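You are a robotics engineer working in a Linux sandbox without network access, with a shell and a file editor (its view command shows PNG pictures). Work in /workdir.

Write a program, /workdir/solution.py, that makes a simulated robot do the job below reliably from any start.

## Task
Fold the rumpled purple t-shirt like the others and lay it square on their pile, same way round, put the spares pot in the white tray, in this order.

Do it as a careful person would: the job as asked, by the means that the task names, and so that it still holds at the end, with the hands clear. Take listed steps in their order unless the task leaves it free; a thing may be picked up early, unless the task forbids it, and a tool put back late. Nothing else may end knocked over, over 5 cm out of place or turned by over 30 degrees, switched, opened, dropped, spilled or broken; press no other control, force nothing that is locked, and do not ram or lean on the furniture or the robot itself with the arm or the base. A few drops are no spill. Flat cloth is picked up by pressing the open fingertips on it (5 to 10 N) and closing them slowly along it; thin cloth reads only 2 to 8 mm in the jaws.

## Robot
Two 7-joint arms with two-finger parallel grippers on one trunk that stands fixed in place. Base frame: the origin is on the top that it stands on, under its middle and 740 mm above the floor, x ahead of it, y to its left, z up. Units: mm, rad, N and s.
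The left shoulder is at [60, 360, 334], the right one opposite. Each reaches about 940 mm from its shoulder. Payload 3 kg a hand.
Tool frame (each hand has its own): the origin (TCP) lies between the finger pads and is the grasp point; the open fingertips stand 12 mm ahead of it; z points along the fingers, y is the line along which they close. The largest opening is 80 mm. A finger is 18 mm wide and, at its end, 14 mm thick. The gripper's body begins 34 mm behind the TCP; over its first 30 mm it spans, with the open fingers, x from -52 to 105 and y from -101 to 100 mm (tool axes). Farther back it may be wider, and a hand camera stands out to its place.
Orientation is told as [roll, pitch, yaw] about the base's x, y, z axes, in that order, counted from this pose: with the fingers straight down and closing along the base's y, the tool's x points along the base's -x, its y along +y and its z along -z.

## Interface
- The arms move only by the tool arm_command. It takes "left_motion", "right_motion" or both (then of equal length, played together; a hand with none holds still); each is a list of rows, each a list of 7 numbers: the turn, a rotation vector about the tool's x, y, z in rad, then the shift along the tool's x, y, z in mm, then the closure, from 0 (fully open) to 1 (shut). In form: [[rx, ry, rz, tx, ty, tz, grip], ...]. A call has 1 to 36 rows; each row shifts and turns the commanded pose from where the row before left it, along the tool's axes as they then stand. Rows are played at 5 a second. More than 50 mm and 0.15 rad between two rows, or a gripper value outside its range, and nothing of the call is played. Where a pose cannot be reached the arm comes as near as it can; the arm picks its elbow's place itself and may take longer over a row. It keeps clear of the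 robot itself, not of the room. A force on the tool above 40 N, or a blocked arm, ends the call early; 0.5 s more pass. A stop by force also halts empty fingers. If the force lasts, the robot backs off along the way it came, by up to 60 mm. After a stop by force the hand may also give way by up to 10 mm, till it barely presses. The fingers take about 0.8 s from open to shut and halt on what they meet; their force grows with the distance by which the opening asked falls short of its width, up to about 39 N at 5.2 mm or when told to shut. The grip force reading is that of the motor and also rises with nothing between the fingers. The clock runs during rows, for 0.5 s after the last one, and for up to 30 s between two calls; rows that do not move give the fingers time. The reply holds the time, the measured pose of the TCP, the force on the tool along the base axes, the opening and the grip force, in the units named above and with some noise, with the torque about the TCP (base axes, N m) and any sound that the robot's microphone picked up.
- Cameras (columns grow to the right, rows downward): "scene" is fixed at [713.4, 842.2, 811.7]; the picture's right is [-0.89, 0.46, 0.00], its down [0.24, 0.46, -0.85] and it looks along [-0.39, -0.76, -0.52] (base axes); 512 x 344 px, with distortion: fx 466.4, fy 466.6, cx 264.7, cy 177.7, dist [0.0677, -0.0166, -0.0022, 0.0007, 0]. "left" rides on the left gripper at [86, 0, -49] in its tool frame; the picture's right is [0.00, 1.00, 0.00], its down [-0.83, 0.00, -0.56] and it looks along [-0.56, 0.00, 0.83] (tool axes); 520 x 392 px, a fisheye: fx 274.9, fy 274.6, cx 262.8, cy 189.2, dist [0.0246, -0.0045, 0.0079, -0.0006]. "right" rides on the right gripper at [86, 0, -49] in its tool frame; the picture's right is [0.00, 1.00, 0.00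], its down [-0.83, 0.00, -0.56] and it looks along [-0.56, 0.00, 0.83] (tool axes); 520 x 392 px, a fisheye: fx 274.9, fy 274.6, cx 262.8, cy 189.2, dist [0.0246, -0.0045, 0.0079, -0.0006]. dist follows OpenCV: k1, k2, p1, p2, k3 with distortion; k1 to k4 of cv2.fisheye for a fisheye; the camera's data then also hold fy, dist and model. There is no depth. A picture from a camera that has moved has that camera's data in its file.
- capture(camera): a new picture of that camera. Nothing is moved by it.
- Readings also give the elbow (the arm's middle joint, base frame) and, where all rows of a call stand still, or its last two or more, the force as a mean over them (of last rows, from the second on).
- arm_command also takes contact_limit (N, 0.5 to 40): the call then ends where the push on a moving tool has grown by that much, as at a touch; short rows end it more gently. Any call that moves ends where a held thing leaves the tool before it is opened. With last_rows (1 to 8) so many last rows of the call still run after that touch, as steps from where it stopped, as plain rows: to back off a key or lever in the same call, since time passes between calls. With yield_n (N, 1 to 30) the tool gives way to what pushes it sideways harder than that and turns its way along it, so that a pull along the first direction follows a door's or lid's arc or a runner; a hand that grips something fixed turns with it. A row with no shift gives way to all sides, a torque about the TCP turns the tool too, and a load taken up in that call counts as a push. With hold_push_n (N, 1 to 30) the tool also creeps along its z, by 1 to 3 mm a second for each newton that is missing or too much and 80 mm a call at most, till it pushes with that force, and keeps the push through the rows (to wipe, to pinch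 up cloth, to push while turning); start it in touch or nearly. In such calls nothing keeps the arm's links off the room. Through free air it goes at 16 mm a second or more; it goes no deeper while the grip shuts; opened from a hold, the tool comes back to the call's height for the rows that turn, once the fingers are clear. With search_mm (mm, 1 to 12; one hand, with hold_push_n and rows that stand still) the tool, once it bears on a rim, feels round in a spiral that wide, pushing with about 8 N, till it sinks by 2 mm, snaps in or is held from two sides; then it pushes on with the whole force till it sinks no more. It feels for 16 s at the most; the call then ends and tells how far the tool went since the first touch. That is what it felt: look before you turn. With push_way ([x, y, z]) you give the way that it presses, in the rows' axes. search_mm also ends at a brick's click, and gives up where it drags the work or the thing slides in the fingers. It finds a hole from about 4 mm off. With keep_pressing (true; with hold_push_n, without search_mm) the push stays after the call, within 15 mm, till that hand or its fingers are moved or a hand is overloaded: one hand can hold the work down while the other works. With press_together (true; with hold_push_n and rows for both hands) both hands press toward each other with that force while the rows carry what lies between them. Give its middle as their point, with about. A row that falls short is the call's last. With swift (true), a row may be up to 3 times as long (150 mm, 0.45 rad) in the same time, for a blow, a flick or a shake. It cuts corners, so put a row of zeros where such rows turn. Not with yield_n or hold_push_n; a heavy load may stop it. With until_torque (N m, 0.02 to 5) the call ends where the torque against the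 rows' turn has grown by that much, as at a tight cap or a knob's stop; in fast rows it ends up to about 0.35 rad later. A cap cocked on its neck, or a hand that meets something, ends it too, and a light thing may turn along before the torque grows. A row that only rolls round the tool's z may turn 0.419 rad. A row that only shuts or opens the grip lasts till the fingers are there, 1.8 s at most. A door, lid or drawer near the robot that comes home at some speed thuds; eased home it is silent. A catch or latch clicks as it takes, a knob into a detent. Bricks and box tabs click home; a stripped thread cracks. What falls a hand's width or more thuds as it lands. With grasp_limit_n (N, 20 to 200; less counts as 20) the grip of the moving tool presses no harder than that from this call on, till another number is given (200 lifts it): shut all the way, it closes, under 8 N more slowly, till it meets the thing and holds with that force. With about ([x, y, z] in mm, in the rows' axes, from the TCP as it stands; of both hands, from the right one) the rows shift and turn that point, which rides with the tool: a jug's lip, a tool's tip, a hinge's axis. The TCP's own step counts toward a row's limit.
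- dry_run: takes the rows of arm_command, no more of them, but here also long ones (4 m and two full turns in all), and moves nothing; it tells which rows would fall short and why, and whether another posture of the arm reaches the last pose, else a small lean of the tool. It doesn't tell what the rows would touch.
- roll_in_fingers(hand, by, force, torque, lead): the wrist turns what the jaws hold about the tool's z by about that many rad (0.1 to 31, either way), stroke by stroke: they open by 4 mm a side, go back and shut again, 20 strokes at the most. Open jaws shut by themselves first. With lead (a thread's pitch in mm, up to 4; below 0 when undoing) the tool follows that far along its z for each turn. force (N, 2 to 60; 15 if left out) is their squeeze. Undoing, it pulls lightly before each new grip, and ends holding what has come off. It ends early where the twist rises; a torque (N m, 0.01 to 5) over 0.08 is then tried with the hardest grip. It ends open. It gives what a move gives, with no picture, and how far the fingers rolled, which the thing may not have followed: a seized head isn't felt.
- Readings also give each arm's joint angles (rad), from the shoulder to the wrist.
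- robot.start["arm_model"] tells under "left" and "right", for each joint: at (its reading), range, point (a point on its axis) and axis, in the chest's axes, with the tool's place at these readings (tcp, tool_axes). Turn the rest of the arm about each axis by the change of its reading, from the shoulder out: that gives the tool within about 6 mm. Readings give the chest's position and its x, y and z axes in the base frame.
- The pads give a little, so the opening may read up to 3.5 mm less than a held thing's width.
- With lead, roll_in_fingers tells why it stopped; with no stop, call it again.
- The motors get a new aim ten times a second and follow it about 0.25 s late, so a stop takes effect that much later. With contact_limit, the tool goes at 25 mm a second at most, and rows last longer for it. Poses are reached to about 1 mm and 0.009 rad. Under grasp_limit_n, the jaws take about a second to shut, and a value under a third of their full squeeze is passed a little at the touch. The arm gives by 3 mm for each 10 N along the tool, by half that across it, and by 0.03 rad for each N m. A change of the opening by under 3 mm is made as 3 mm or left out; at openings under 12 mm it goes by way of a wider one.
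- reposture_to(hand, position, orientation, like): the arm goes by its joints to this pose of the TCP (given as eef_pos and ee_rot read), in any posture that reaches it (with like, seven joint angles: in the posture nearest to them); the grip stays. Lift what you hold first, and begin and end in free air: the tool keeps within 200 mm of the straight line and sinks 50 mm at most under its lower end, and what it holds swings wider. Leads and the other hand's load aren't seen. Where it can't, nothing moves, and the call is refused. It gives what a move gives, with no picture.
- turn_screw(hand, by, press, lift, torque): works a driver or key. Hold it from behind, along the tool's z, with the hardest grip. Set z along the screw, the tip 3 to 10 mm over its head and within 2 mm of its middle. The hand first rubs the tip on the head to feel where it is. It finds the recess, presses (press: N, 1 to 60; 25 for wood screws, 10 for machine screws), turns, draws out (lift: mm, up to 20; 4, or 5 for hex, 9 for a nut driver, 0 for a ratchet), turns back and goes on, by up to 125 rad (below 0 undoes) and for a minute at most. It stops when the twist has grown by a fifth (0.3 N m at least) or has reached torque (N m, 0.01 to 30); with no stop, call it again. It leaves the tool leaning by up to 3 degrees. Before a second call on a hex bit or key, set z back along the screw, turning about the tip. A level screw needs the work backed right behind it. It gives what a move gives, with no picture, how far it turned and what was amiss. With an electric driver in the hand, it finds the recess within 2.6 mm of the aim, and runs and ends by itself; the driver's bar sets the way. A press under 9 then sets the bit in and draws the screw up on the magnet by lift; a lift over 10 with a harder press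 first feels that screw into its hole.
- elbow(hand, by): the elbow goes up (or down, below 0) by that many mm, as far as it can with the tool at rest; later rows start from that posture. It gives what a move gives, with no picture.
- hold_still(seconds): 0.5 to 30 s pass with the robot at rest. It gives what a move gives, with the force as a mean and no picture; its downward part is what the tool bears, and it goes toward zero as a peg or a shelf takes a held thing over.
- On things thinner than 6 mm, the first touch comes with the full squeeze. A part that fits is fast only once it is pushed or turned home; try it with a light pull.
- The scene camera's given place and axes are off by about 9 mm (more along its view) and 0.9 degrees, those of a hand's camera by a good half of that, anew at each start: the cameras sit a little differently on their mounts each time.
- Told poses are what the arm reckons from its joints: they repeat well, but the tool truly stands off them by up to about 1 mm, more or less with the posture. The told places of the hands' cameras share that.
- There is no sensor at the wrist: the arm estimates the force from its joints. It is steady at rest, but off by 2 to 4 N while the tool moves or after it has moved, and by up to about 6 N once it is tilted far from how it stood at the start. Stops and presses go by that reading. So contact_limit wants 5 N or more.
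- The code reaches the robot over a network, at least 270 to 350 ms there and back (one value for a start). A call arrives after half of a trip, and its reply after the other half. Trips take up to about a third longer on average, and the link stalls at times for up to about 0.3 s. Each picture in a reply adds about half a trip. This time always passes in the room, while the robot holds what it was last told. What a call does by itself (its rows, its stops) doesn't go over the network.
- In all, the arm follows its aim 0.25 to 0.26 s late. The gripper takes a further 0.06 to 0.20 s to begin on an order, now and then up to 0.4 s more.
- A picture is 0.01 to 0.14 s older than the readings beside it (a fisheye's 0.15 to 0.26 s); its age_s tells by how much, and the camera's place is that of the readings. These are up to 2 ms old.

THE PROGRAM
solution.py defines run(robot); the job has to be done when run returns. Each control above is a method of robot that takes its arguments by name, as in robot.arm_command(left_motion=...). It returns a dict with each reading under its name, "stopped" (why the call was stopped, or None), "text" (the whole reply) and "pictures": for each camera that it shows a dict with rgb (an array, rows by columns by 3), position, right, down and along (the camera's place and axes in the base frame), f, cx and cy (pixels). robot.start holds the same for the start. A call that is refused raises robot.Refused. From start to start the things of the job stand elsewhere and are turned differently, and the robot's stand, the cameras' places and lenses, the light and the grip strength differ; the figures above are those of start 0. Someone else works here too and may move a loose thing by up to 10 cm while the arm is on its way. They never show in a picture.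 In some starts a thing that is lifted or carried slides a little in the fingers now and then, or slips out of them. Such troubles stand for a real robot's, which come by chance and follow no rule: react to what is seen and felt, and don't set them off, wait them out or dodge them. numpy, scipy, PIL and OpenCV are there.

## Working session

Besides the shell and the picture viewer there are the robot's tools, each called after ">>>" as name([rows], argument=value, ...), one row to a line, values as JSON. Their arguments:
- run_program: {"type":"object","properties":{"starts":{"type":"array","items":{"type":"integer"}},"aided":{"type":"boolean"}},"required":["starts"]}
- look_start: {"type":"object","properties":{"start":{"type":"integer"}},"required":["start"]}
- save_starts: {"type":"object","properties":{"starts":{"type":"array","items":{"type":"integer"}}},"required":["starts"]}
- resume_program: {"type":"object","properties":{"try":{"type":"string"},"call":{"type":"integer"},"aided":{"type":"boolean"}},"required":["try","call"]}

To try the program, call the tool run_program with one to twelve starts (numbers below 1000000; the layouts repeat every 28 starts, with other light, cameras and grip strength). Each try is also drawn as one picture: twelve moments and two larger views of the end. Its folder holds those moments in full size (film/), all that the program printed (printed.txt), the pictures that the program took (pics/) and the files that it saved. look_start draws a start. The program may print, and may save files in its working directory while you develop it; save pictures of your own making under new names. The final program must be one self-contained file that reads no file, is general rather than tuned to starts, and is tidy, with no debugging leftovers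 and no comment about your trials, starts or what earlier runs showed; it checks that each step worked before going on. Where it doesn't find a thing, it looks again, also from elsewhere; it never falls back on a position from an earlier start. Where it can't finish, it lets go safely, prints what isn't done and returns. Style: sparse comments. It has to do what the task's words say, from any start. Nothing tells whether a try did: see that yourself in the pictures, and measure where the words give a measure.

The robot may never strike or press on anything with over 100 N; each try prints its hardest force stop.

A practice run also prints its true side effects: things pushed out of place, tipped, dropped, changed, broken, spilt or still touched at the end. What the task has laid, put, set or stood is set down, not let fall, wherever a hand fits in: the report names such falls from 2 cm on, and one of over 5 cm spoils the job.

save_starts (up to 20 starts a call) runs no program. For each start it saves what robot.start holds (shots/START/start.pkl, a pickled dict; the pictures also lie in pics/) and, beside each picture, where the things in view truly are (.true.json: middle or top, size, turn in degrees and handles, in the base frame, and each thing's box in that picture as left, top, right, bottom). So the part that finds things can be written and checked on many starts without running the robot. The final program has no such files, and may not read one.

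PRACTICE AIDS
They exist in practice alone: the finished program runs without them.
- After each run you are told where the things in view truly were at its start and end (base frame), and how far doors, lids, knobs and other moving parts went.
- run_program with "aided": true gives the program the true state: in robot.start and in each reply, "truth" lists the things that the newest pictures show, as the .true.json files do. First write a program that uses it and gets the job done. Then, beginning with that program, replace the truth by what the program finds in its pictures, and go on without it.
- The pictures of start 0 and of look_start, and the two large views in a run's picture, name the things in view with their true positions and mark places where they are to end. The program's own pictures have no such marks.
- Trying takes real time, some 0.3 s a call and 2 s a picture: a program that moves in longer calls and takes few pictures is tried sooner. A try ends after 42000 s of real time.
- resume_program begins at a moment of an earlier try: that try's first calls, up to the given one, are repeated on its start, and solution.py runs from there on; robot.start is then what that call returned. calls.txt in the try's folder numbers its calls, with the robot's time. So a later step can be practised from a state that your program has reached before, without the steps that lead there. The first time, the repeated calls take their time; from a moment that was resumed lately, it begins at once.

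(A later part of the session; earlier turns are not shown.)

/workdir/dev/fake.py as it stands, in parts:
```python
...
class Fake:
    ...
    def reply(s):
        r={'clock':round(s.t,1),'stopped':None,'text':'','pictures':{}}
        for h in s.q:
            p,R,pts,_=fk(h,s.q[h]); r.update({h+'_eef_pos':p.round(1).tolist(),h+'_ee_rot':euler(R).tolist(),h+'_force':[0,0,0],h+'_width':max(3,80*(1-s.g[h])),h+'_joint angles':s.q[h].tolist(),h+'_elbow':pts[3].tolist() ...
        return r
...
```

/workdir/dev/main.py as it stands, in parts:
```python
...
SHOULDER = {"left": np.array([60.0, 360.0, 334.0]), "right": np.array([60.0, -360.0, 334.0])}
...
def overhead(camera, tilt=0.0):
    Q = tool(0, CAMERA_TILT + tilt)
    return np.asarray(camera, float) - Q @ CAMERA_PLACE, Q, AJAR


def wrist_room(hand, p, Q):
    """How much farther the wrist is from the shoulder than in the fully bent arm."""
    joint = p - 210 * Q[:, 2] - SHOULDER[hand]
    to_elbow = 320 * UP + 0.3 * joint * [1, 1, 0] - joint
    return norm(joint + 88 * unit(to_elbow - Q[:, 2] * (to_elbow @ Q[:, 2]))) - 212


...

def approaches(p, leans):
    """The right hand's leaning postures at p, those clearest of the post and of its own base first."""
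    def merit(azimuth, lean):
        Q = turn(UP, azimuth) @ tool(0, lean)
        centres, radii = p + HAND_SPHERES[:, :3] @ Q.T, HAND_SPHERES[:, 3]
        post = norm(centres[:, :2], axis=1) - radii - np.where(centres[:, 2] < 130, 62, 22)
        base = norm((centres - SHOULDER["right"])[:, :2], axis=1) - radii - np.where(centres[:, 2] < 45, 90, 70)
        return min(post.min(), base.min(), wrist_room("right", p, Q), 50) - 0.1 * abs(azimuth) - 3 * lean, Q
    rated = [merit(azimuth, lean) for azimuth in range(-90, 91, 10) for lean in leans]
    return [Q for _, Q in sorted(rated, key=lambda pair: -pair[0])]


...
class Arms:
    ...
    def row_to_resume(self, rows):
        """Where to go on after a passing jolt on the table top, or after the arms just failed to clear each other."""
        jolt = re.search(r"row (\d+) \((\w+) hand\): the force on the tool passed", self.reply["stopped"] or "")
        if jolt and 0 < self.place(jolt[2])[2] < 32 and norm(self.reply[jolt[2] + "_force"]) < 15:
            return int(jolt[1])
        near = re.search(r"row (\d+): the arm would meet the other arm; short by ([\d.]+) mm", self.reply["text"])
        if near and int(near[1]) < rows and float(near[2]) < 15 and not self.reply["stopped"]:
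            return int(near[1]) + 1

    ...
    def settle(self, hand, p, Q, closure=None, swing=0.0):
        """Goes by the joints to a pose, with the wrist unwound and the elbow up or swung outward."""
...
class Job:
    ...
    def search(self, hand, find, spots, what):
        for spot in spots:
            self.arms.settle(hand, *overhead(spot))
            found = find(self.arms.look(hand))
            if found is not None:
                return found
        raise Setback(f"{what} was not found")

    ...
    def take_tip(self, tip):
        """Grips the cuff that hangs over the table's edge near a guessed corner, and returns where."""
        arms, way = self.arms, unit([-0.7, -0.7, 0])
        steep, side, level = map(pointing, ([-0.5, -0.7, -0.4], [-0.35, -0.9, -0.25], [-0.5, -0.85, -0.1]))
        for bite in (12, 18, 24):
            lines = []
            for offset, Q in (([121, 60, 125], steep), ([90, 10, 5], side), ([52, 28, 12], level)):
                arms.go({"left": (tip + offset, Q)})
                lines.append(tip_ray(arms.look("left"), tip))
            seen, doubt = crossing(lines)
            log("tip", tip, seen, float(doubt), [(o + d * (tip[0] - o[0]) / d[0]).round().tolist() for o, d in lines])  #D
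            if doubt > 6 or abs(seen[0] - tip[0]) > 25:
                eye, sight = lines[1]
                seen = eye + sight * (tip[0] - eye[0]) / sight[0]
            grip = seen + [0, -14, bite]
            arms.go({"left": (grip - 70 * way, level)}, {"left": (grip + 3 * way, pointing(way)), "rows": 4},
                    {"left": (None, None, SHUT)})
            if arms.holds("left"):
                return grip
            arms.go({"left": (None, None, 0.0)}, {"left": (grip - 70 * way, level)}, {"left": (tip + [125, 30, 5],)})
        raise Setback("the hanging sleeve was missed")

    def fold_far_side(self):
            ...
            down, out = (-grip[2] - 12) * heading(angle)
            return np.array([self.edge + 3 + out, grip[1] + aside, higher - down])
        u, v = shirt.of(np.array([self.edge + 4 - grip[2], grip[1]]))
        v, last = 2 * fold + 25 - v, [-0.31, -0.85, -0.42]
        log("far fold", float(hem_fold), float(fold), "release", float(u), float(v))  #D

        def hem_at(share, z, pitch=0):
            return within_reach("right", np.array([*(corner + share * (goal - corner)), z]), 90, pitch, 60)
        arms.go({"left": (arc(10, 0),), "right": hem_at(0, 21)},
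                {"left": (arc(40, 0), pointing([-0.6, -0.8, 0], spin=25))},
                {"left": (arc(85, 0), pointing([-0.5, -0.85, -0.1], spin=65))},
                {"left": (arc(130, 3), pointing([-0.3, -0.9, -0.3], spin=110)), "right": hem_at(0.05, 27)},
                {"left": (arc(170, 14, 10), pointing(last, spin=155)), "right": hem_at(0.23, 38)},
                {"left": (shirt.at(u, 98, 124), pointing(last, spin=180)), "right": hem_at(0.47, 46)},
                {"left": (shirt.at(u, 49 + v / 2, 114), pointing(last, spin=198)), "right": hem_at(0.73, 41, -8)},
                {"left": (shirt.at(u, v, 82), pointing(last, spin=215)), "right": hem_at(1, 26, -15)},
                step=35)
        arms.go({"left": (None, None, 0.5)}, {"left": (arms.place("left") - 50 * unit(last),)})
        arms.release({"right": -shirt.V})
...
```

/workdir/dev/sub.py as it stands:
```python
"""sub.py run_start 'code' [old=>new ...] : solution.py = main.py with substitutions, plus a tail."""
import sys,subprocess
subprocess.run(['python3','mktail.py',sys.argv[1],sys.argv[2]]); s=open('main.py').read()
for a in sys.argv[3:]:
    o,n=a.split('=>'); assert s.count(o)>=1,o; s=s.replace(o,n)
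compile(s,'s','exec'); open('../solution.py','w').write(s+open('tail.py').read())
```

View /tmp/m.png

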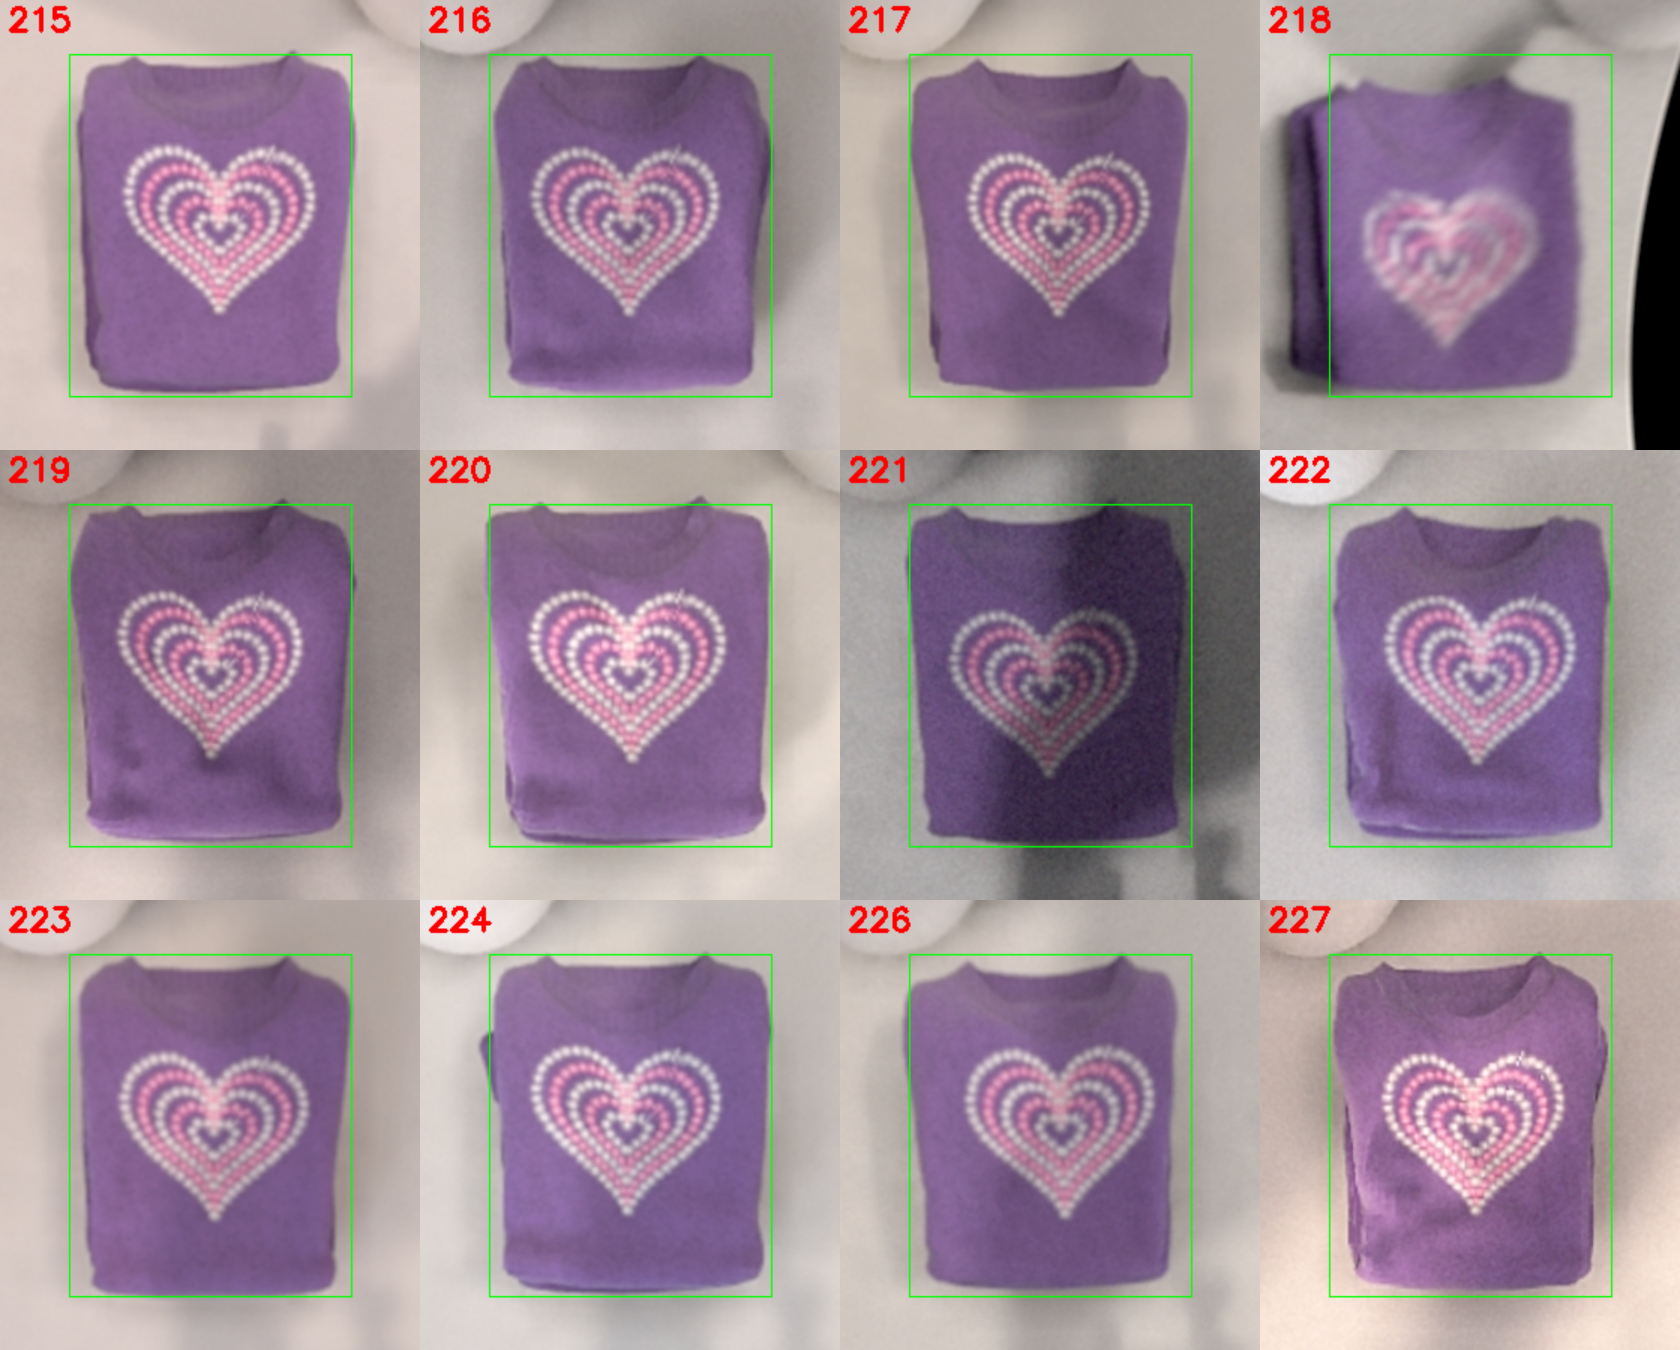

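```bash
cd /workdir/dev; cat > mg.py <<'Q'
import types,numpy as np,kin
M=types.ModuleType('m'); exec(open('main.py').read(),M.__dict__)
pointing,unit,heading=M.pointing,M.unit,M.heading
def margin(p,Q,q):
    d=unit(p-210*Q[:,2]-M.SHOULDER['left']); q0=None
    q,e,er=kin.ik('left',p-60*d,Q,q,150)
    for k in range(-60,140,4):
        q,e,er=kin.ik('left',p+k*d,Q,q,60)
        if k==0: q0=q
        if e>1 or er>0.01: return k,(q if q0 is None else q0)
    return k,q0
edge=472
def test(grip,way,seq):
    def arc(angle,aside,higher=0):
        down,out=(-grip[2]-12)*heading(angle); return np.array([edge+3+out,grip[1]+aside,higher-down])
    q=np.array([0.3,1.6,0.3,1.0,1.0,1.6,0.6]); out=[]
    level=pointing([-0.5,-0.85,-0.1]); way=unit(way)
    for p,Q in [(grip-70*way,level),(grip+3*way,pointing(way))]+[(arc(a,s),pointing(f,spin=sp)) for a,s,f,sp in seq]:
        m,q=margin(p,Q,q); out.append(m)
    print(grip,way.round(2),out)
for g in ([479,-83,-135],[479,-100,-145]):
    g=np.array(g,float)
    test(g,[-.7,-.7,0],[(10,0,[-.7,-.7,0],0),(25,0,[-.65,-.75,0],12),(40,0,[-.6,-.8,0],25),(62,0,[-.55,-.83,-.05],45),(85,0,[-.5,-.85,-.1],65)])
    test(g,[-.7,-.7,0],[(10,0,[-.6,-.8,-.1],0),(25,0,[-.57,-.82,-.1],12),(40,0,[-.55,-.85,-.1],25),(62,0,[-.52,-.85,-.1],45),(85,0,[-.5,-.85,-.1],65)])
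    test(g,[-.65,-.75,-.1],[(10,0,[-.6,-.8,-.1],0),(25,0,[-.57,-.82,-.1],12),(40,0,[-.55,-.85,-.1],25),(62,0,[-.52,-.85,-.1],45),(85,0,[-.5,-.85,-.1],65)])
    test(g,[-.7,-.7,-.12],[(10,0,[-.65,-.75,-.12],0),(25,0,[-.6,-.8,-.12],12),(40,0,[-.55,-.85,-.1],25),(62,0,[-.52,-.85,-.1],45),(85,0,[-.5,-.85,-.1],65)])
Q
python3 mg.py
```

```text
[ 479.  -83. -135.] [-0.71 -0.71  0.  ] [32, 0, -4, -8, -4, 12, 40]
[ 479.  -83. -135.] [-0.71 -0.71  0.  ] [32, 0, 36, 24, 24, 28, 40]
[ 479.  -83. -135.] [-0.65 -0.75 -0.1 ] [40, 24, 32, 24, 24, 24, 40]
[ 479.  -83. -135.] [-0.7  -0.7  -0.12] [40, 16, 28, 24, 24, 24, 40]
[ 479. -100. -145.] [-0.71 -0.71  0.  ] [20, -12, -16, -20, -16, 0, 28]
[ 479. -100. -145.] [-0.71 -0.71  0.  ] [20, -12, 20, 12, 8, 12, 28]
[ 479. -100. -145.] [-0.65 -0.75 -0.1 ] [32, 12, 20, 12, 8, 12, 28]
[ 479. -100. -145.] [-0.7  -0.7  -0.12] [28, 4, 12, 8, 8, 12, 28]
```

```bash
cd /workdir/dev; cat > mg2.py <<'Q'
exec(open('mg.py').read().split('edge=472')[0])
edge=472; LIM=float(__import__('sys').argv[1])
def stretched(p,fingers,spin=0):
    for share in np.arange(0,0.31,0.02):
        Q=pointing(unit(fingers)+share*unit(p-M.SHOULDER['left']),spin=spin)
        if M.wrist_room('left',p,Q)<LIM: break
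    return p,Q,share
def test(grip):
    def arc(angle,aside,higher=0):
        down,out=(-grip[2]-12)*heading(angle); return np.array([edge+3+out,grip[1]+aside,higher-down])
    q=np.array([0.3,1.6,0.3,1.0,1.0,1.6,0.6]); out=[]; way=unit([-.7,-.7,0]); tip=grip+[2,30,-9]
    seq=[(tip+[90,10,5],[-0.35,-0.9,-0.25],0),(tip+[52,28,12],[-0.5,-0.85,-0.1],0),(grip-70*way,[-0.5,-0.85,-0.1],0),(grip+3*way,way,0),(arc(10,0),way,0),(arc(40,0),[-.6,-.8,0],25),(arc(85,0),[-.5,-.85,-.1],65),(arc(130,3),[-.3,-.9,-.3],110)]
    P=[stretched(*s) for s in seq]; P.insert(5,((P[4][0]+P[5][0])/2,M.Rot.from_matrix([P[4][1],P[5][1]]).mean().as_matrix(),0))
    for p,Q,s in P:
        m,q=margin(p,Q,q); out.append('%d/%d/%.2f'%(m,M.wrist_room('left',p,Q),s))
    print(grip,*out)
for g in ([479,-83,-135],[479,-100,-145],[479,-60,-125],[479,-65,-110],[479,230,-135],[479,215,-150]): test(np.array(g,float))
Q
python3 mg2.py 999; echo;  python3 mg2.py 485
```

```text
[ 479.  -83. -135.] 44/461/0.00 36/467/0.00 32/467/0.00 0/503/0.00 -4/509/0.00 0/510/0.00 -4/513/0.00 40/478/0.00 136/370/0.00
[ 479. -100. -145.] 32/472/0.00 24/477/0.00 20/478/0.00 -12/515/0.00 -16/522/0.00 -16/523/0.00 -16/527/0.00 28/492/0.00 136/382/0.00
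[ 479.  -60. -125.] 56/449/0.00 48/456/0.00 48/456/0.00 12/489/0.00 12/494/0.00 12/494/0.00 12/497/0.00 56/462/0.00 136/356/0.00
[ 479.  -65. -110.] 64/442/0.00 56/449/0.00 56/449/0.00 20/483/0.00 20/486/0.00 24/484/0.00 28/485/0.00 68/450/0.00 136/351/0.00
[ 479.  230. -135.] 68/437/0.00 48/455/0.00 48/451/0.00 40/456/0.00 36/464/0.00 36/469/0.00 32/476/0.00 76/442/0.00 136/323/0.00
[ 479.  215. -150.] 60/443/0.00 40/460/0.00 40/457/0.00 28/464/0.00 24/474/0.00 24/480/0.00 20/489/0.00 64/454/0.00 136/330/0.00

[ 479.  -83. -135.] 44/461/0.00 36/467/0.00 32/467/0.00 20/481/0.10 24/482/0.12 28/481/0.00 28/483/0.14 40/478/0.00 136/370/0.00
[ 479. -100. -145.] 32/472/0.00 24/477/0.00 20/478/0.00 16/484/0.14 20/483/0.18 24/481/0.00 28/482/0.22 36/484/0.04 136/382/0.00
[ 479.  -60. -125.] 56/449/0.00 48/456/0.00 48/456/0.00 20/480/0.04 24/481/0.06 28/481/0.00 28/483/0.06 56/462/0.00 136/356/0.00
[ 479.  -65. -110.] 64/442/0.00 56/449/0.00 56/449/0.00 20/483/0.00 24/482/0.02 28/480/0.00 32/480/0.02 68/450/0.00 136/351/0.00
[ 479.  230. -135.] 68/437/0.00 48/455/0.00 48/451/0.00 40/456/0.00 36/464/0.00 36/469/0.00 32/476/0.00 76/442/0.00 136/323/0.00
[ 479.  215. -150.] 60/443/0.00 40/460/0.00 40/457/0.00 28/464/0.00 24/474/0.00 28/476/0.00 28/480/0.04 64/454/0.00 136/330/0.00
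```

```bash
cd /workdir/runs; grep -h -B2 "TEXT out of reach" 0[4-9]*/log.txt | cut -c1-330 | grep -v "^--" | awk '/TEXT/{print prev2; print prev; print; print ""} {prev2=substr(prev,1,110); prev=substr($0,1,110)}' | tail -90
```

```text
   TEXT out of reach ['right hand out of reach, approached as far as the arm can: row 1 (row 1: the arm would meet the other arm; short by 7.0 mm and 0.0 rad)']

  l n=9 t=166.4 [405.3, -36.7, 34.5] off [-0.65, 0.43, 19.0] w 44.4 F [0.0, 1.8, -1.2] q [1.5, 0.9, -0.8, 1.9,
  r n=9 t=166.4 [292.7, -31.8, 41.9] off [0.43, 7.14, 26.4] w 42.8 F [-2.2, 1.0, 1.1] q [0.4, 0.3, 0.5, 2.6, 0
   TEXT out of reach ['right hand out of reach, approached as far as the arm can: row 1 (row 1: the arm would meet the other arm; short by 5.0 mm and 0.0 rad)']

  l n=8 t=167.4 [406.5, -37.1, 31.5] off [0.55, 0.03, 16.0] w 44.4 F [-0.7, 3.2, -1.0] q [1.5, 0.9, -0.8, 1.9,
  r n=8 t=167.4 [292.3, -33.1, 41.9] off [0.03, 5.84, 26.4] w 42.8 F [-2.1, 1.7, 0.8] q [0.4, 0.3, 0.5, 2.6, 0
   TEXT out of reach ['right hand out of reach, approached as far as the arm can: row 1 (row 1: the arm would meet the other arm; short by 12.0 mm and 0.0 rad)']

  l n=3 t=168.4 [406.3, -37.0, 41.4] off [0.35, 0.13, -8.6] w 44.4 F [-0.7, 2.1, -1.3] q [1.5, 0.9, -0.8, 1.9,
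  r n=3 t=168.4 [292.3, -32.8, 46.8] off [0.03, 6.14, -3.2] w 42.8 F [-2.7, 0.6, -0.8] q [0.4, 0.3, 0.5, 2.6, 
   TEXT out of reach ['right hand out of reach, approached as far as the arm can: row 1 (row 1: the arm would meet the other arm; short by 4.0 mm and 0.0 rad)']

  l n=18 t=178.8 [406.6, -26.0, 26.9] off [-17.7, -344.09, -21.1] w 6.2 F [-0.1, 1.1, -1.3] q [1.5, 0.9, -0.8,
  r n=18 t=178.8 [293.7, -25.3, 32.8] off [-17.71, -356.9, -15.2] w 6.2 F [-1.1, -0.7, -1.7] q [0.4, 0.4, 0.4,
   TEXT out of reach ['left hand out of reach, approached as far as the arm can: row 1 (row 1: the arm would meet the other arm; short by 5.0 mm and 0.0 rad)']

  l n=18 t=179.9 [406.4, -26.1, 30.8] off [-17.9, -344.19, -17.2] w 6.2 F [-1.1, 0.2, -1.3] q [1.5, 0.9, -0.8,
  r n=18 t=179.9 [293.2, -22.6, 41.6] off [-18.21, -354.2, -6.4] w 6.2 F [-1.5, -0.9, -1.6] q [0.4, 0.4, 0.5, 
   TEXT out of reach ['left hand out of reach, approached as far as the arm can: row 1 (row 1: the arm would meet the other arm; short by 9.0 mm and 0.0 rad)']

  l n=5 t=215.0 [302.8, 148.1, 87.7] off [4.71, 0.05, 7.7] w 48.0 F [0.1, -0.9, -1.1] q [0.6, 0.0, 0.1, 2.8, 0
  r n=5 t=215.0 [412.4, 139.0, 79.8] off [0.45, 0.12, -0.2] w 49.6 F [-1.3, 0.3, 1.8] q [-0.1, 1.2, 1.1, 1.7, 
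   TEXT out of reach ['left hand out of reach, approached as far as the arm can: row 5 (row 5: the arm would meet the other arm; short by 8.0 mm and 0.0 rad)']

  l n=5 t=205.7 [306.7, 156.9, 87.4] off [4.85, -0.76, 7.4] w 47.7 F [1.4, 1.3, 0.6] q [0.6, 0.0, 0.1, 2.8, -0
  r n=5 t=205.7 [415.1, 146.7, 80.2] off [-0.25, -0.2, 0.2] w 49.5 F [0.5, -2.7, -0.2] q [-0.1, 1.2, 1.1, 1.7,
   TEXT out of reach ['left hand out of reach, approached as far as the arm can: row 5 (row 5: the arm would meet the other arm; short by 8.0 mm and 0.0 rad)']

  l n=12 t=212.6 [294.1, 168.3, 25.5] off [-2.13, -22.02, 9.0] w 47.9 F [0.1, 0.3, 0.4] q [0.6, 0.2, 0.1, 2.8,
  r n=12 t=212.6 [407.8, 158.3, 22.0] off [-1.98, -21.82, 5.5] w 47.5 F [-1.4, -0.3, 3.2] q [0.0, 1.2, 1.0, 1.
   TEXT out of reach ['left hand out of reach, approached as far as the arm can: row 3 (row 3: the arm would meet the other arm; short by 4.0 mm and 0.0 rad)']

  l n=9 t=213.8 [294.5, 168.2, 24.5] off [-1.73, -22.12, 8.0] w 47.9 F [0.8, 0.0, -0.2] q [0.6, 0.2, 0.1, 2.8,
  r n=9 t=213.8 [408.1, 158.9, 19.7] off [-1.68, -21.22, 3.2] w 47.6 F [-2.9, -1.7, 7.1] q [0.0, 1.2, 1.0, 1.7
   TEXT out of reach ['left hand out of reach, approached as far as the arm can: row 1 (row 1: the arm would meet the other arm; short by 5.0 mm and 0.0 rad)']

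  l n=5 t=197.6 [298.0, 150.1, 87.2] off [5.5, 0.67, 7.2] w 47.9 F [0.7, 0.6, 1.7] q [0.6, 0.0, 0.1, 2.8, -0.0
  r n=5 t=197.6 [406.4, 139.4, 80.1] off [0.37, 0.27, 0.1] w 47.2 F [0.3, -0.7, -1.6] q [-0.1, 1.1, 1.1, 1.8, 
   TEXT out of reach ['left hand out of reach, approached as far as the arm can: row 5 (row 5: the arm would meet the other arm; short by 8.0 mm and 0.0 rad)']

pot close [153.89, -283.73]
  r n=4 t=85.0 [164.3, -280.3, 34.4] off [10.41, 3.43, 9.4] w 80.0 F [-1.6, 0.0, 0.5] q [0.5, 0.2, 0.0, 2.9, 0
   TEXT out of reach ["right hand out of reach, approached as far as the arm can: row 4 (row 4: the arm would meet the robot's body; short by 13.0 mm and 0.0 rad)"]

pot close [150.09, -277.37]
  r n=4 t=127.9 [159.5, -274.3, 33.3] off [9.41, 3.07, 8.3] w 80.0 F [-2.3, 0.3, -0.1] q [0.5, 0.3, 0.0, 2.9, 
   TEXT out of reach ["right hand out of reach, approached as far as the arm can: row 4 (row 4: the arm would meet the robot's body; short by 13.0 mm and 0.0 rad)"]

pot close [162.18, -295.01]
  r n=4 t=205.9 [172.6, -293.5, 33.5] off [10.42, 1.51, 8.5] w 80.0 F [-2.0, 0.2, 0.5] q [0.3, 0.2, 0.1, 2.9, 
   TEXT out of reach ["right hand out of reach, approached as far as the arm can: row 4 (row 4: the arm would meet the robot's body; short by 13.0 mm and 0.0 rad)"]

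pot close [159.81, -297.04]
  r n=4 t=238.7 [173.2, -294.7, 36.9] off [13.39, 2.34, 11.9] w 79.6 F [-0.5, -0.5, 1.0] q [0.3, 0.2, 0.0, 2.9
   TEXT out of reach ["right hand out of reach, approached as far as the arm can: row 3 (row 3: the arm would meet the robot's body; short by 4.0 mm and 0.0 rad)"]

pot close [160.23, -298.36]
  r n=4 t=270.2 [174.3, -296.0, 37.8] off [14.07, 2.36, 12.8] w 80.0 F [-0.7, -1.0, 0.6] q [0.3, 0.2, 0.1, 2.9
   TEXT out of reach ["right hand out of reach, approached as far as the arm can: row 3 (row 3: the arm would meet the robot's body; short by 5.0 mm and 0.0 rad)"]

pot close [160.09, -298.72]
  r n=4 t=304.3 [174.5, -296.6, 37.6] off [14.41, 2.12, 12.6] w 79.8 F [-0.4, -0.2, 0.0] q [0.3, 0.2, 0.0, 2.9
   TEXT out of reach ["right hand out of reach, approached as far as the arm can: row 3 (row 3: the arm would meet the robot's body; short by 5.0 mm and 0.0 rad)"]

pot close [160.5, -299.16]
  r n=4 t=334.5 [174.8, -297.3, 37.4] off [14.3, 1.86, 12.4] w 79.9 F [-1.4, -0.8, 0.5] q [0.3, 0.2, 0.1, 2.9,
   TEXT out of reach ["right hand out of reach, approached as far as the arm can: row 3 (row 3: the arm would meet the robot's body; short by 5.0 mm and 0.0 rad)"]

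pot close [160.43, -299.52]
  r n=4 t=379.8 [174.9, -297.4, 37.4] off [14.47, 2.12, 12.4] w 80.0 F [-0.6, 0.3, 1.1] q [0.3, 0.2, 0.0, 2.9,
   TEXT out of reach ["right hand out of reach, approached as far as the arm can: row 3 (row 3: the arm would meet the robot's body; short by 5.0 mm and 0.0 rad)"]

pot close [160.36, -299.74]
  r n=4 t=412.3 [174.6, -297.1, 37.2] off [14.24, 2.64, 12.2] w 79.9 F [-1.0, 0.2, 0.9] q [0.3, 0.2, 0.1, 2.9,
   TEXT out of reach ["right hand out of reach, approached as far as the arm can: row 3 (row 3: the arm would meet the robot's body; short by 5.0 mm and 0.0 rad)"]

pot close [118.96, -235.34]
  r n=4 t=243.0 [130.6, -230.6, 38.0] off [11.64, 4.74, 13.0] w 79.9 F [1.3, -0.6, 0.8] q [0.7, 0.2, 0.1, 3.0,
   TEXT out of reach ["right hand out of reach, approached as far as the arm can: row 3 (row 3: the arm would meet the robot's body; short by 4.0 mm and 0.0 rad)"]

  l n=18 t=179.3 [273.3, -322.1, 51.3] off [-42.61, -338.81, 3.3] w 3.0 F [-0.1, -0.4, 1.2] q [1.3, 0.9, -0.1,
  r n=18 t=179.3 [386.1, -343.3, 36.9] off [-43.09, -345.69, -11.1] w 2.2 F [2.5, -1.1, -0.8] q [0.0, 0.3, -0.
   TEXT out of reach ['right hand out of reach, approached as far as the arm can: row 2 (row 2: the arm would meet the other arm; short by 12.0 mm and 0.0 rad)']

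  l n=35 t=130.1 [481.1, -83.8, -130.8] off [161.26, -43.62, -212.8] w 2.6 F [-0.1, -2.6, -1.3] q [0.4, 1.7, 0
  r n=35 t=130.1 [468.8, -368.0, 19.7] off [125.09, -33.5, -6.3] w 2.8 F [0.7, -1.9, 0.1] q [-0.3, 0.4, 0.2, 2
   TEXT out of reach ['left hand out of reach, approached as far as the arm can: row 1 (row 1: joint 2 at its end (1 is at the shoulder); short by 18.0 mm and 0.0 rad)']
```

```bash
cd /workdir/dev; cat tail_dry2.py; cat tail_pot.py | head -60
```

```text
def run(robot):
    arms = Arms(robot)
    B = robot.start["truth"][0]["centre"][1] < -60
    far, near = ("right", "left") if B else ("left", "right")
    arms.go({hand: ([max(arms.place(hand)[0], 400), arms.place(hand)[1], 350], None, AJAR) for hand in HANDS})
    for nl, ns, nl2, ft, fs in ((-12, .5, 0, 6, 0), (-12, .5, 5, 0, 0), (-12, .5, -4, 6, .3), (-15, .5, 0, 6, 0)) if B else ((-12, .5, 0, 6, 0.3), (-12, 0.3, -12, 6, .3), (-12, .3, -4, 6, .3)):
        def both(share, z, dx=0, gap=0):
            strip = Frame((330 + dx, -312 if B else 5), heading(84))
            start, across = {near: -42, far: -25}, {near: -86 + 22, far: 72 - gap}
            k = np.clip(share * 1.6 - .1, 0, 1)
            posture = {near: leaning(-strip.V, nl + k * (nl2 - nl)), far: turn([*strip.V, 0], ft * (1 - k)) @ leaning(strip.V, 30)}
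            goal = 2 * (378 - FOLDED_LENGTH) - 8
            return {hand: (strip.at(u + share * (goal - 2 * u), across[hand], z), posture[hand], None) for hand, u in start.items()}
        try:
            arms.settle(far, [560, SHOULDER[far][1] * 0.7 - (150 if B else 0), 250], tool(0, 20))
            for hand in ("right", "left"):
                p, Q, _ = both(0.25, 100)[hand]
                arms.settle(hand, p + ([120, -70, 60] if hand == far else 0), Q, swing=fs if hand == far else ns)
        except Setback as e:
            log("CAND", nl, ns, nl2, ft, fs, e)
            continue
        for dx, gap in ((0, 0), (-12, 0), (-24, 0), (0, 10), (0, 20), (0, 30)):
            path = arms.path([both(*a, dx, gap) for a in ((0.15, 60), (0, 45), (0, 18), (0.05, 50), (0.25, 100), (0.52, 128), (0.83, 95), (1, 48), (1, 90))], 27)
            r = robot.dry_run(**{h + "_motion": rows_between([arms.aim[h]] + [at[h] for at in path]) for h in HANDS})
            log("CAND", nl, ns, nl2, ft, fs, "dx", dx, "gap", gap, len(path), r["text"][:420].replace("\n", " | "))


def run(robot):
    job = Job(robot)
    try:
        job.survey()
        job.stow_pot()
    except Exception:
        import traceback
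        log(traceback.format_exc()[-900:])
```

```bash
cd /workdir/dev; python3 - <<'Q'
s=open('main.py').read()
s=s.replace('''def approaches(p, leans):''','''def outstretched(p, fingers, spin=0.0):
    """A pose of the left hand, with the fingers turned away from the shoulder as far as the arm's length demands."""
    for share in np.linspace(0, 0.3, 16):
        Q = pointing(unit(fingers) + share * unit(p - SHOULDER["left"]), spin=spin)
        if wrist_room("left", p, Q) < 485:
            break
    return p, Q


def approaches(p, leans):''')
s=s.replace('{"left": (grip + 3 * way, pointing(way)), "rows": 4}','{"left": outstretched(grip + 3 * way, way), "rows": 4}')
s=s.replace('''{"left": (arc(10, 0),), "right": hem_at(0, 21)},
                {"left": (arc(40, 0), pointing([-0.6, -0.8, 0], spin=25))},
                {"left": (arc(85, 0), pointing([-0.5, -0.85, -0.1], spin=65))},''','''{"left": outstretched(arc(10, 0), [-0.7, -0.7, 0]), "right": hem_at(0, 21)},
                {"left": outstretched(arc(40, 0), [-0.6, -0.8, 0], 25)},
                {"left": outstretched(arc(85, 0), [-0.5, -0.85, -0.1], 65)},''')
s=s.replace('''or after the arms just failed to clear each other."""''','''or after a row that fell only just short."""''')
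s=s.replace('''near = re.search(r"row (\\d+): the arm would meet the other arm; short by ([\\d.]+) mm", self.reply["text"])
        if near and int(near[1]) < rows and float(near[2]) < 15 and''','''near = re.search(r"row (\\d+): [^;]*; short by ([\\d.]+) mm", self.reply["text"])
        if near and int(near[1]) < rows and float(near[2]) < 20 and''')
s=s.replace('''        for spot in spots:
            self.arms.settle(hand, *overhead(spot))
            found''','''        for spot in spots:
            with suppress(Setback):
                self.arms.settle(hand, *overhead(spot))
            found''')
open('main.py','w').write(s)
Q
diff main_094.py main.py
python3 sub.py 097_start221 '
grip = np.array([-17., -101, POT_GRIP])
def tell(tag, Q):
    rows = rows_between([arms.aim["right"]] + [(p, Q, arms.aim["right"][2]) for p in (grip - 110 * Q[:, 2], grip)])
    log(tag, round(wrist_room("right", grip, Q)), robot.dry_run(right_motion=rows)["text"][:330].replace("\n", " | "))
for lean in (0, 15, 26, 38, 50):
    for az in (-60, -40, -20, 0, 30):
        tell(("lean", lean, "az", az), turn(UP, az) @ tool(0, lean))
for lean in (0, 12, 24):
    for az in (0, 45, 90):
        for spin in (-90, -55):
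            tell(("lean", lean, "az", az, "yaw", spin), turn(UP, az) @ tool(spin - az, lean))
'
```

```text
120a121,129
> def outstretched(p, fingers, spin=0.0):
>     """A pose of the left hand, with the fingers turned away from the shoulder as far as the arm's length demands."""
>     for share in np.linspace(0, 0.3, 16):
>         Q = pointing(unit(fingers) + share * unit(p - SHOULDER["left"]), spin=spin)
>         if wrist_room("left", p, Q) < 485:
>             break
>     return p, Q
> 
> 
540c549
<         """Where to go on after a passing jolt on the table top, or after the arms just failed to clear each other."""
---
>         """Where to go on after a passing jolt on the table top, or after a row that fell only just short."""
544,545c553,554
<         near = re.search(r"row (\d+): the arm would meet the other arm; short by ([\d.]+) mm", self.reply["text"])
<         if near and int(near[1]) < rows and float(near[2]) < 15 and not self.reply["stopped"]:
---
>         near = re.search(r"row (\d+): [^;]*; short by ([\d.]+) mm", self.reply["text"])
>         if near and int(near[1]) < rows and float(near[2]) < 20 and not self.reply["stopped"]:
617c626,627
<             self.arms.settle(hand, *overhead(spot))
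---
>             with suppress(Setback):
>                 self.arms.settle(hand, *overhead(spot))
808c818
<             arms.go({"left": (grip - 70 * way, level)}, {"left": (grip + 3 * way, pointing(way)), "rows": 4},
---
>             arms.go({"left": (grip - 70 * way, level)}, {"left": outstretched(grip + 3 * way, way), "rows": 4},
845,847c855,857
<         arms.go({"left": (arc(10, 0),), "right": hem_at(0, 21)},
<                 {"left": (arc(40, 0), pointing([-0.6, -0.8, 0], spin=25))},
<                 {"left": (arc(85, 0), pointing([-0.5, -0.85, -0.1], spin=65))},
---
>         arms.go({"left": outstretched(arc(10, 0), [-0.7, -0.7, 0]), "right": hem_at(0, 21)},
>                 {"left": outstretched(arc(40, 0), [-0.6, -0.8, 0], 25)},
>                 {"left": outstretched(arc(85, 0), [-0.5, -0.85, -0.1], 65)},
```

>>> resume_program(try="097_start221", call=116)

```text
start 221: the program ran to its end; ended at 301 s after 43 calls; force stops 0; side effects: none; picture: runs/099_start221/film.png
truly, at the start (base frame, mm): purple t-shirt middle [225.0, 71.0, 22.0], its own corners (two of the hem, then the upper outer ends) [[275.0, 96.0, 3.0], [221.0, 65.0, 2.0], [190.0, 132.0, 1.0], [272.0, -42.0, 2.0]], the middle of its top edge [180.0, 35.0, 2.0], 22% lying open; spares pot middle [48.0, -115.0, 17.0], turned -36.0 degrees; order tray top [289.0, -287.0, 4.0], turned 112.0 degrees; white tray middle [289.0, -287.0, 11.0], turned 112.0 degrees
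truly, at the end (base frame, mm): purple t-shirt middle [282.0, 485.0, 55.0], its own corners (two of the hem, then the upper outer ends) [[187.0, 446.0, 48.0], [200.0, 525.0, 59.0], [240.0, 423.0, 66.0], [248.0, 551.0, 59.0]], the middle of its top edge [168.0, 475.0, 43.0], 26% lying open; spares pot middle [-17.0, -101.0, 17.0], turned -36.0 degrees; order tray top [289.0, -287.0, 4.0], turned 112.0 degrees; white tray middle [289.0, -287.0, 11.0], turned 112.0 degrees; folded purple t-shirt middle [275.0, 485.0, 31.0], turned 91.0 degrees; folded purple t-shirt middle [265.0, 481.0, 10.0], turned 89.0 degrees
```

```bash
cd /workdir; cut -c1-300 runs/099_start221/log.txt | tail -n +2
```

```text
('lean', 0, 'az', -60) -5 right hand would fall short: row 1, 2 (row 1: joint 2, 4 at its end (1 is at the shoulder); short by 232.0 mm and 0.663 rad; another posture of the arm reaches the last pose)
('lean', 0, 'az', -40) -5 right hand would fall short: row 1, 2 (row 1: joint 2, 4 at its end (1 is at the shoulder); short by 229.0 mm and 0.506 rad; another posture of the arm reaches the last pose)
('lean', 0, 'az', -20) -5 right hand would fall short: row 1, 2 (row 1: joint 2, 4 at its end (1 is at the shoulder); short by 224.0 mm and 0.367 rad; no clear posture reaches the last pose from here; it does with the tool turned by [0.471, 0.227, 0.0] rad about the base axes)
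('lean', 0, 'az', 0) -5 right hand would fall short: row 1, 2 (row 1: joint 2, 4 at its end (1 is at the shoulder); short by 219.0 mm and 0.314 rad; no clear posture reaches the last pose from here; it does with the tool turned by [0.524, 0.0, 0.0] rad about the base axes)
('lean', 0, 'az', 30) -5 right hand would fall short: row 1, 2 (row 1: the arm would meet the robot's body; short by 224.0 mm and 0.419 rad; another posture of the arm reaches the last pose)
('lean', 15, 'az', -60) -12 right hand would fall short: row 1, 2 (row 1: joint 2, 4 at its end (1 is at the shoulder); short by 215.0 mm and 0.593 rad; another posture of the arm reaches the last pose)
('lean', 15, 'az', -40) -5 right hand would fall short: row 1, 2 (row 1: joint 2, 4 at its end (1 is at the shoulder); short by 196.0 mm and 0.384 rad; another posture of the arm reaches the last pose)
('lean', 15, 'az', -20) -3 right hand would fall short: row 1, 2 (row 1: joint 2, 4 at its end (1 is at the shoulder); short by 177.0 mm and 0.209 rad; no clear posture reaches the last pose from here; it does with the tool turned by [0.454, 0.227, -0.105] rad about the base axes)
('lean', 15, 'az', 0) 2 right hand would fall short: row 1, 2 (row 1: joint 2, 4 at its end (1 is at the shoulder); short by 146.0 mm and 0.122 rad; no clear posture reaches the last pose from here; it does with the tool turned by [0.506, 0.0, -0.14] rad about the base axes)
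('lean', 15, 'az', 30) 16 right hand would fall short: row 1, 2 (row 1: the arm would meet the robot's body; short by 36.0 mm and 0.052 rad; no clear posture reaches the last pose from here; it does with the tool turned by [0.244, -0.07, -0.052] rad about the base axes)
('lean', 26, 'az', -60) 45 right hand would fall short: row 1, 2 (row 1: joint 2, 4 at its end (1 is at the shoulder); short by 200.0 mm and 0.559 rad; another posture of the arm reaches the last pose)
('lean', 26, 'az', -40) 17 right hand would fall short: row 1, 2 (row 1: joint 2, 4 at its end (1 is at the shoulder); short by 174.0 mm and 0.332 rad; another posture of the arm reaches the last pose)
('lean', 26, 'az', -20) 7 right hand would fall short: row 1, 2 (row 1: joint 2, 4 at its end (1 is at the shoulder); short by 141.0 mm and 0.14 rad; no clear posture reaches the last pose from here; it does with the tool turned by [0.227, 0.122, -0.087] rad about the base axes)
('lean', 26, 'az', 0) 13 right hand would fall short: row 2 (row 2: the arm would meet the robot's body; short by 64.0 mm and 0.0 rad; no clear posture reaches the last pose from here; it does with the tool turned by [0.471, 0.0, -0.227] rad about the base axes)
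('lean', 26, 'az', 30) 37 right hand would fall short: row 1, 2 (row 1: the arm would meet the robot's body; short by 26.0 mm and 0.035 rad; no clear posture reaches the last pose from here; it does with the tool turned by [0.14, -0.227, 0.0] rad about the base axes)
('lean', 38, 'az', -60) 13 right hand would fall short: row 1, 2 (row 1: the arm would meet the robot's body; short by 192.0 mm and 0.541 rad; another posture of the arm reaches the last pose)
('lean', 38, 'az', -40) 5 right hand would fall short: row 1, 2 (row 1: joint 2, 4 at its end (1 is at the shoulder); short by 150.0 mm and 0.297 rad; another posture of the arm reaches the last pose)
('lean', 38, 'az', -20) 7 right hand would fall short: row 1, 2 (row 1: joint 2, 4 at its end (1 is at the shoulder); short by 97.0 mm and 0.105 rad; no clear posture reaches the last pose from here; it does with the tool turned by [0.192, 0.122, -0.122] rad about the base axes)
('lean', 38, 'az', 0) 24 right hand would fall short: row 2 (row 2: the arm would meet the robot's body; short by 50.0 mm and 0.0 rad; no clear posture reaches the last pose from here; it does with the tool turned by [0.297, 0.367, -0.227] rad about the base axes)
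('lean', 38, 'az', 30) 64 right hand would fall short: row 2 (row 2: the arm would meet the robot's body; short by 110.0 mm and 0.0 rad; no clear posture reaches the last pose from here; it does with the tool turned by [0.262, -0.454, 0.0] rad about the base axes)
('lean', 50, 'az', -60) -14 right hand would fall short: row 1, 2 (row 1: the arm would meet the robot's body; short by 179.0 mm and 0.524 rad; no clear posture reaches the last pose from here; it does with the tool turned by [-0.087, 0.14, 0.192] rad about the base axes)
('lean', 50, 'az', -40) -9 right hand would fall short: row 1, 2 (row 1: the arm would meet the robot's body; short by 131.0 mm and 0.279 rad; another posture of the arm reaches the last pose)
('lean', 50, 'az', -20) 10 right hand would fall short: row 1, 2 (row 1: joint 4 at its end (1 is at the shoulder); short by 29.0 mm and 0.035 rad; no clear posture reaches the last pose from here; it does with the tool turned by [0.175, 0.14, -0.14] rad about the base axes)
('lean', 50, 'az', 0) 40 right hand would fall short: row 2 (row 2: the arm would meet the robot's body; short by 43.0 mm and 0.0 rad; no clear posture reaches the last pose from here; it does with the tool turned by [0.332, 0.0, -0.401] rad about the base axes)
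('lean', 50, 'az', 30) 96 right hand would fall short: row 2 (row 2: the arm would meet the robot's body; short by 89.0 mm and 0.0 rad; no clear posture reaches the last pose from here)
('lean', 0, 'az', 0, 'yaw', -90) -5 right hand would fall short: row 1, 2 (row 1: joint 2, 4 at its end (1 is at the shoulder); short by 240.0 mm and 0.942 rad; no clear posture reaches the last pose from here; it does with the tool turned by [0.367, 0.367, 0.0] rad about the base axes)
('lean', 0, 'az', 0, 'yaw', -55) -5 right hand would fall short: row 1, 2 (row 1: joint 2, 4 at its end (1 is at the shoulder); short by 232.0 mm and 0.611 rad; another posture of the arm reaches the last pose)
('lean', 0, 'az', 45, 'yaw', -90) -5 right hand would fall short: row 1, 2 (row 1: joint 2, 4 at its end (1 is at the shoulder); short by 240.0 mm and 0.942 rad; no clear posture reaches the last pose from here; it does with the tool turned by [0.367, 0.367, 0.0] rad about the base axes)
('lean', 0, 'az', 45, 'yaw', -55) -5 right hand would fall short: row 1, 2 (row 1: joint 2, 4 at its end (1 is at the shoulder); short by 232.0 mm and 0.611 rad; another posture of the arm reaches the last pose)
('lean', 0, 'az', 90, 'yaw', -90) -5 right hand would fall short: row 1, 2 (row 1: joint 2, 4 at its end (1 is at the shoulder); short by 240.0 mm and 0.942 rad; no clear posture reaches the last pose from here; it does with the tool turned by [0.367, 0.367, 0.0] rad about the base axes)
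('lean', 0, 'az', 90, 'yaw', -55) -5 right hand would fall short: row 1, 2 (row 1: joint 2, 4 at its end (1 is at the shoulder); short by 232.0 mm and 0.611 rad; another posture of the arm reaches the last pose)
('lean', 12, 'az', 0, 'yaw', -90) -1 right hand would fall short: row 1, 2 (row 1: the arm would meet the robot's body; short by 194.0 mm and 0.785 rad; no clear posture reaches the last pose from here; it does with the tool turned by [0.367, 0.367, -0.087] rad about the base axes)
('lean', 12, 'az', 0, 'yaw', -55) -1 right hand would fall short: row 1, 2 (row 1: joint 2, 4 at its end (1 is at the shoulder); short by 179.0 mm and 0.454 rad; another posture of the arm reaches the last pose)
('lean', 12, 'az', 45, 'yaw', -90) 17 right hand would fall short: row 1, 2 (row 1: joint 2, 4 at its end (1 is at the shoulder); short by 183.0 mm and 0.75 rad; no clear posture reaches the last pose from here; it does with the tool turned by [0.524, 0.0, -0.087] rad about the base axes)
('lean', 12, 'az', 45, 'yaw', -55) 17 right hand would fall short: row 1, 2 (row 1: joint 2, 4 at its end (1 is at the shoulder); short by 149.0 mm and 0.401 rad; another posture of the arm reaches the last pose)
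('lean', 12, 'az', 90, 'yaw', -90) 30 right hand would fall short: row 1, 2 (row 1: joint 2, 4 at its end (1 is at the shoulder); short by 232.0 mm and 0.925 rad; no clear posture reaches the last pose from here; it does with the tool turned by [0.367, -0.367, 0.07] rad about the base axes)
('lean', 12, 'az', 90, 'yaw', -55) 30 right hand would fall short: row 1, 2 (row 1: joint 2, 4 at its end (1 is at the shoulder); short by 208.0 mm and 0.576 rad; no clear posture reaches the last pose from here; it does with the tool turned by [0.052, 0.244, -0.052] rad about the base axes)
('lean', 24, 'az', 0, 'yaw', -90) 11 right hand would fall short: row 1, 2 (row 1: joint 2, 4 at its end (1 is at the shoulder); short by 93.0 mm and 0.367 rad; no clear posture reaches the last pose from here; it does with the tool turned by [0.332, 0.367, -0.157] rad about the base axes)
('lean', 24, 'az', 0, 'yaw', -55) 11 right hand would fall short: row 1, 2 (row 1: joint 2, 4 at its end (1 is at the shoulder); short by 84.0 mm and 0.209 rad; no clear posture reaches the last pose from here; it does with the tool turned by [0.192, 0.157, -0.087] rad about the base axes)
('lean', 24, 'az', 45, 'yaw', -90) 46 right hand would fall short: row 1, 2 (row 1: the arm would meet the robot's body; short by 50.0 mm and 0.209 rad; no clear posture reaches the last pose from here)
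('lean', 24, 'az', 45, 'yaw', -55) 46 right hand would fall short: row 1, 2 (row 1: the arm would meet the robot's body; short by 49.0 mm and 0.14 rad; no clear posture reaches the last pose from here; it does with the tool turned by [0.244, -0.052, -0.07] rad about the base axes)
('lean', 24, 'az', 90, 'yaw', -90) 73 right hand would fall short: row 1, 2 (row 1: the arm would meet the robot's body; short by 124.0 mm and 0.506 rad; no clear posture reaches the last pose from here)
('lean', 24, 'az', 90, 'yaw', -55) 73 right hand would fall short: row 1, 2 (row 1: the arm would meet the robot's body; short by 118.0 mm and 0.332 rad; no clear posture reaches the last pose from here; it does with the tool turned by [0.209, 0.14, -0.07] rad about the base axes)
```

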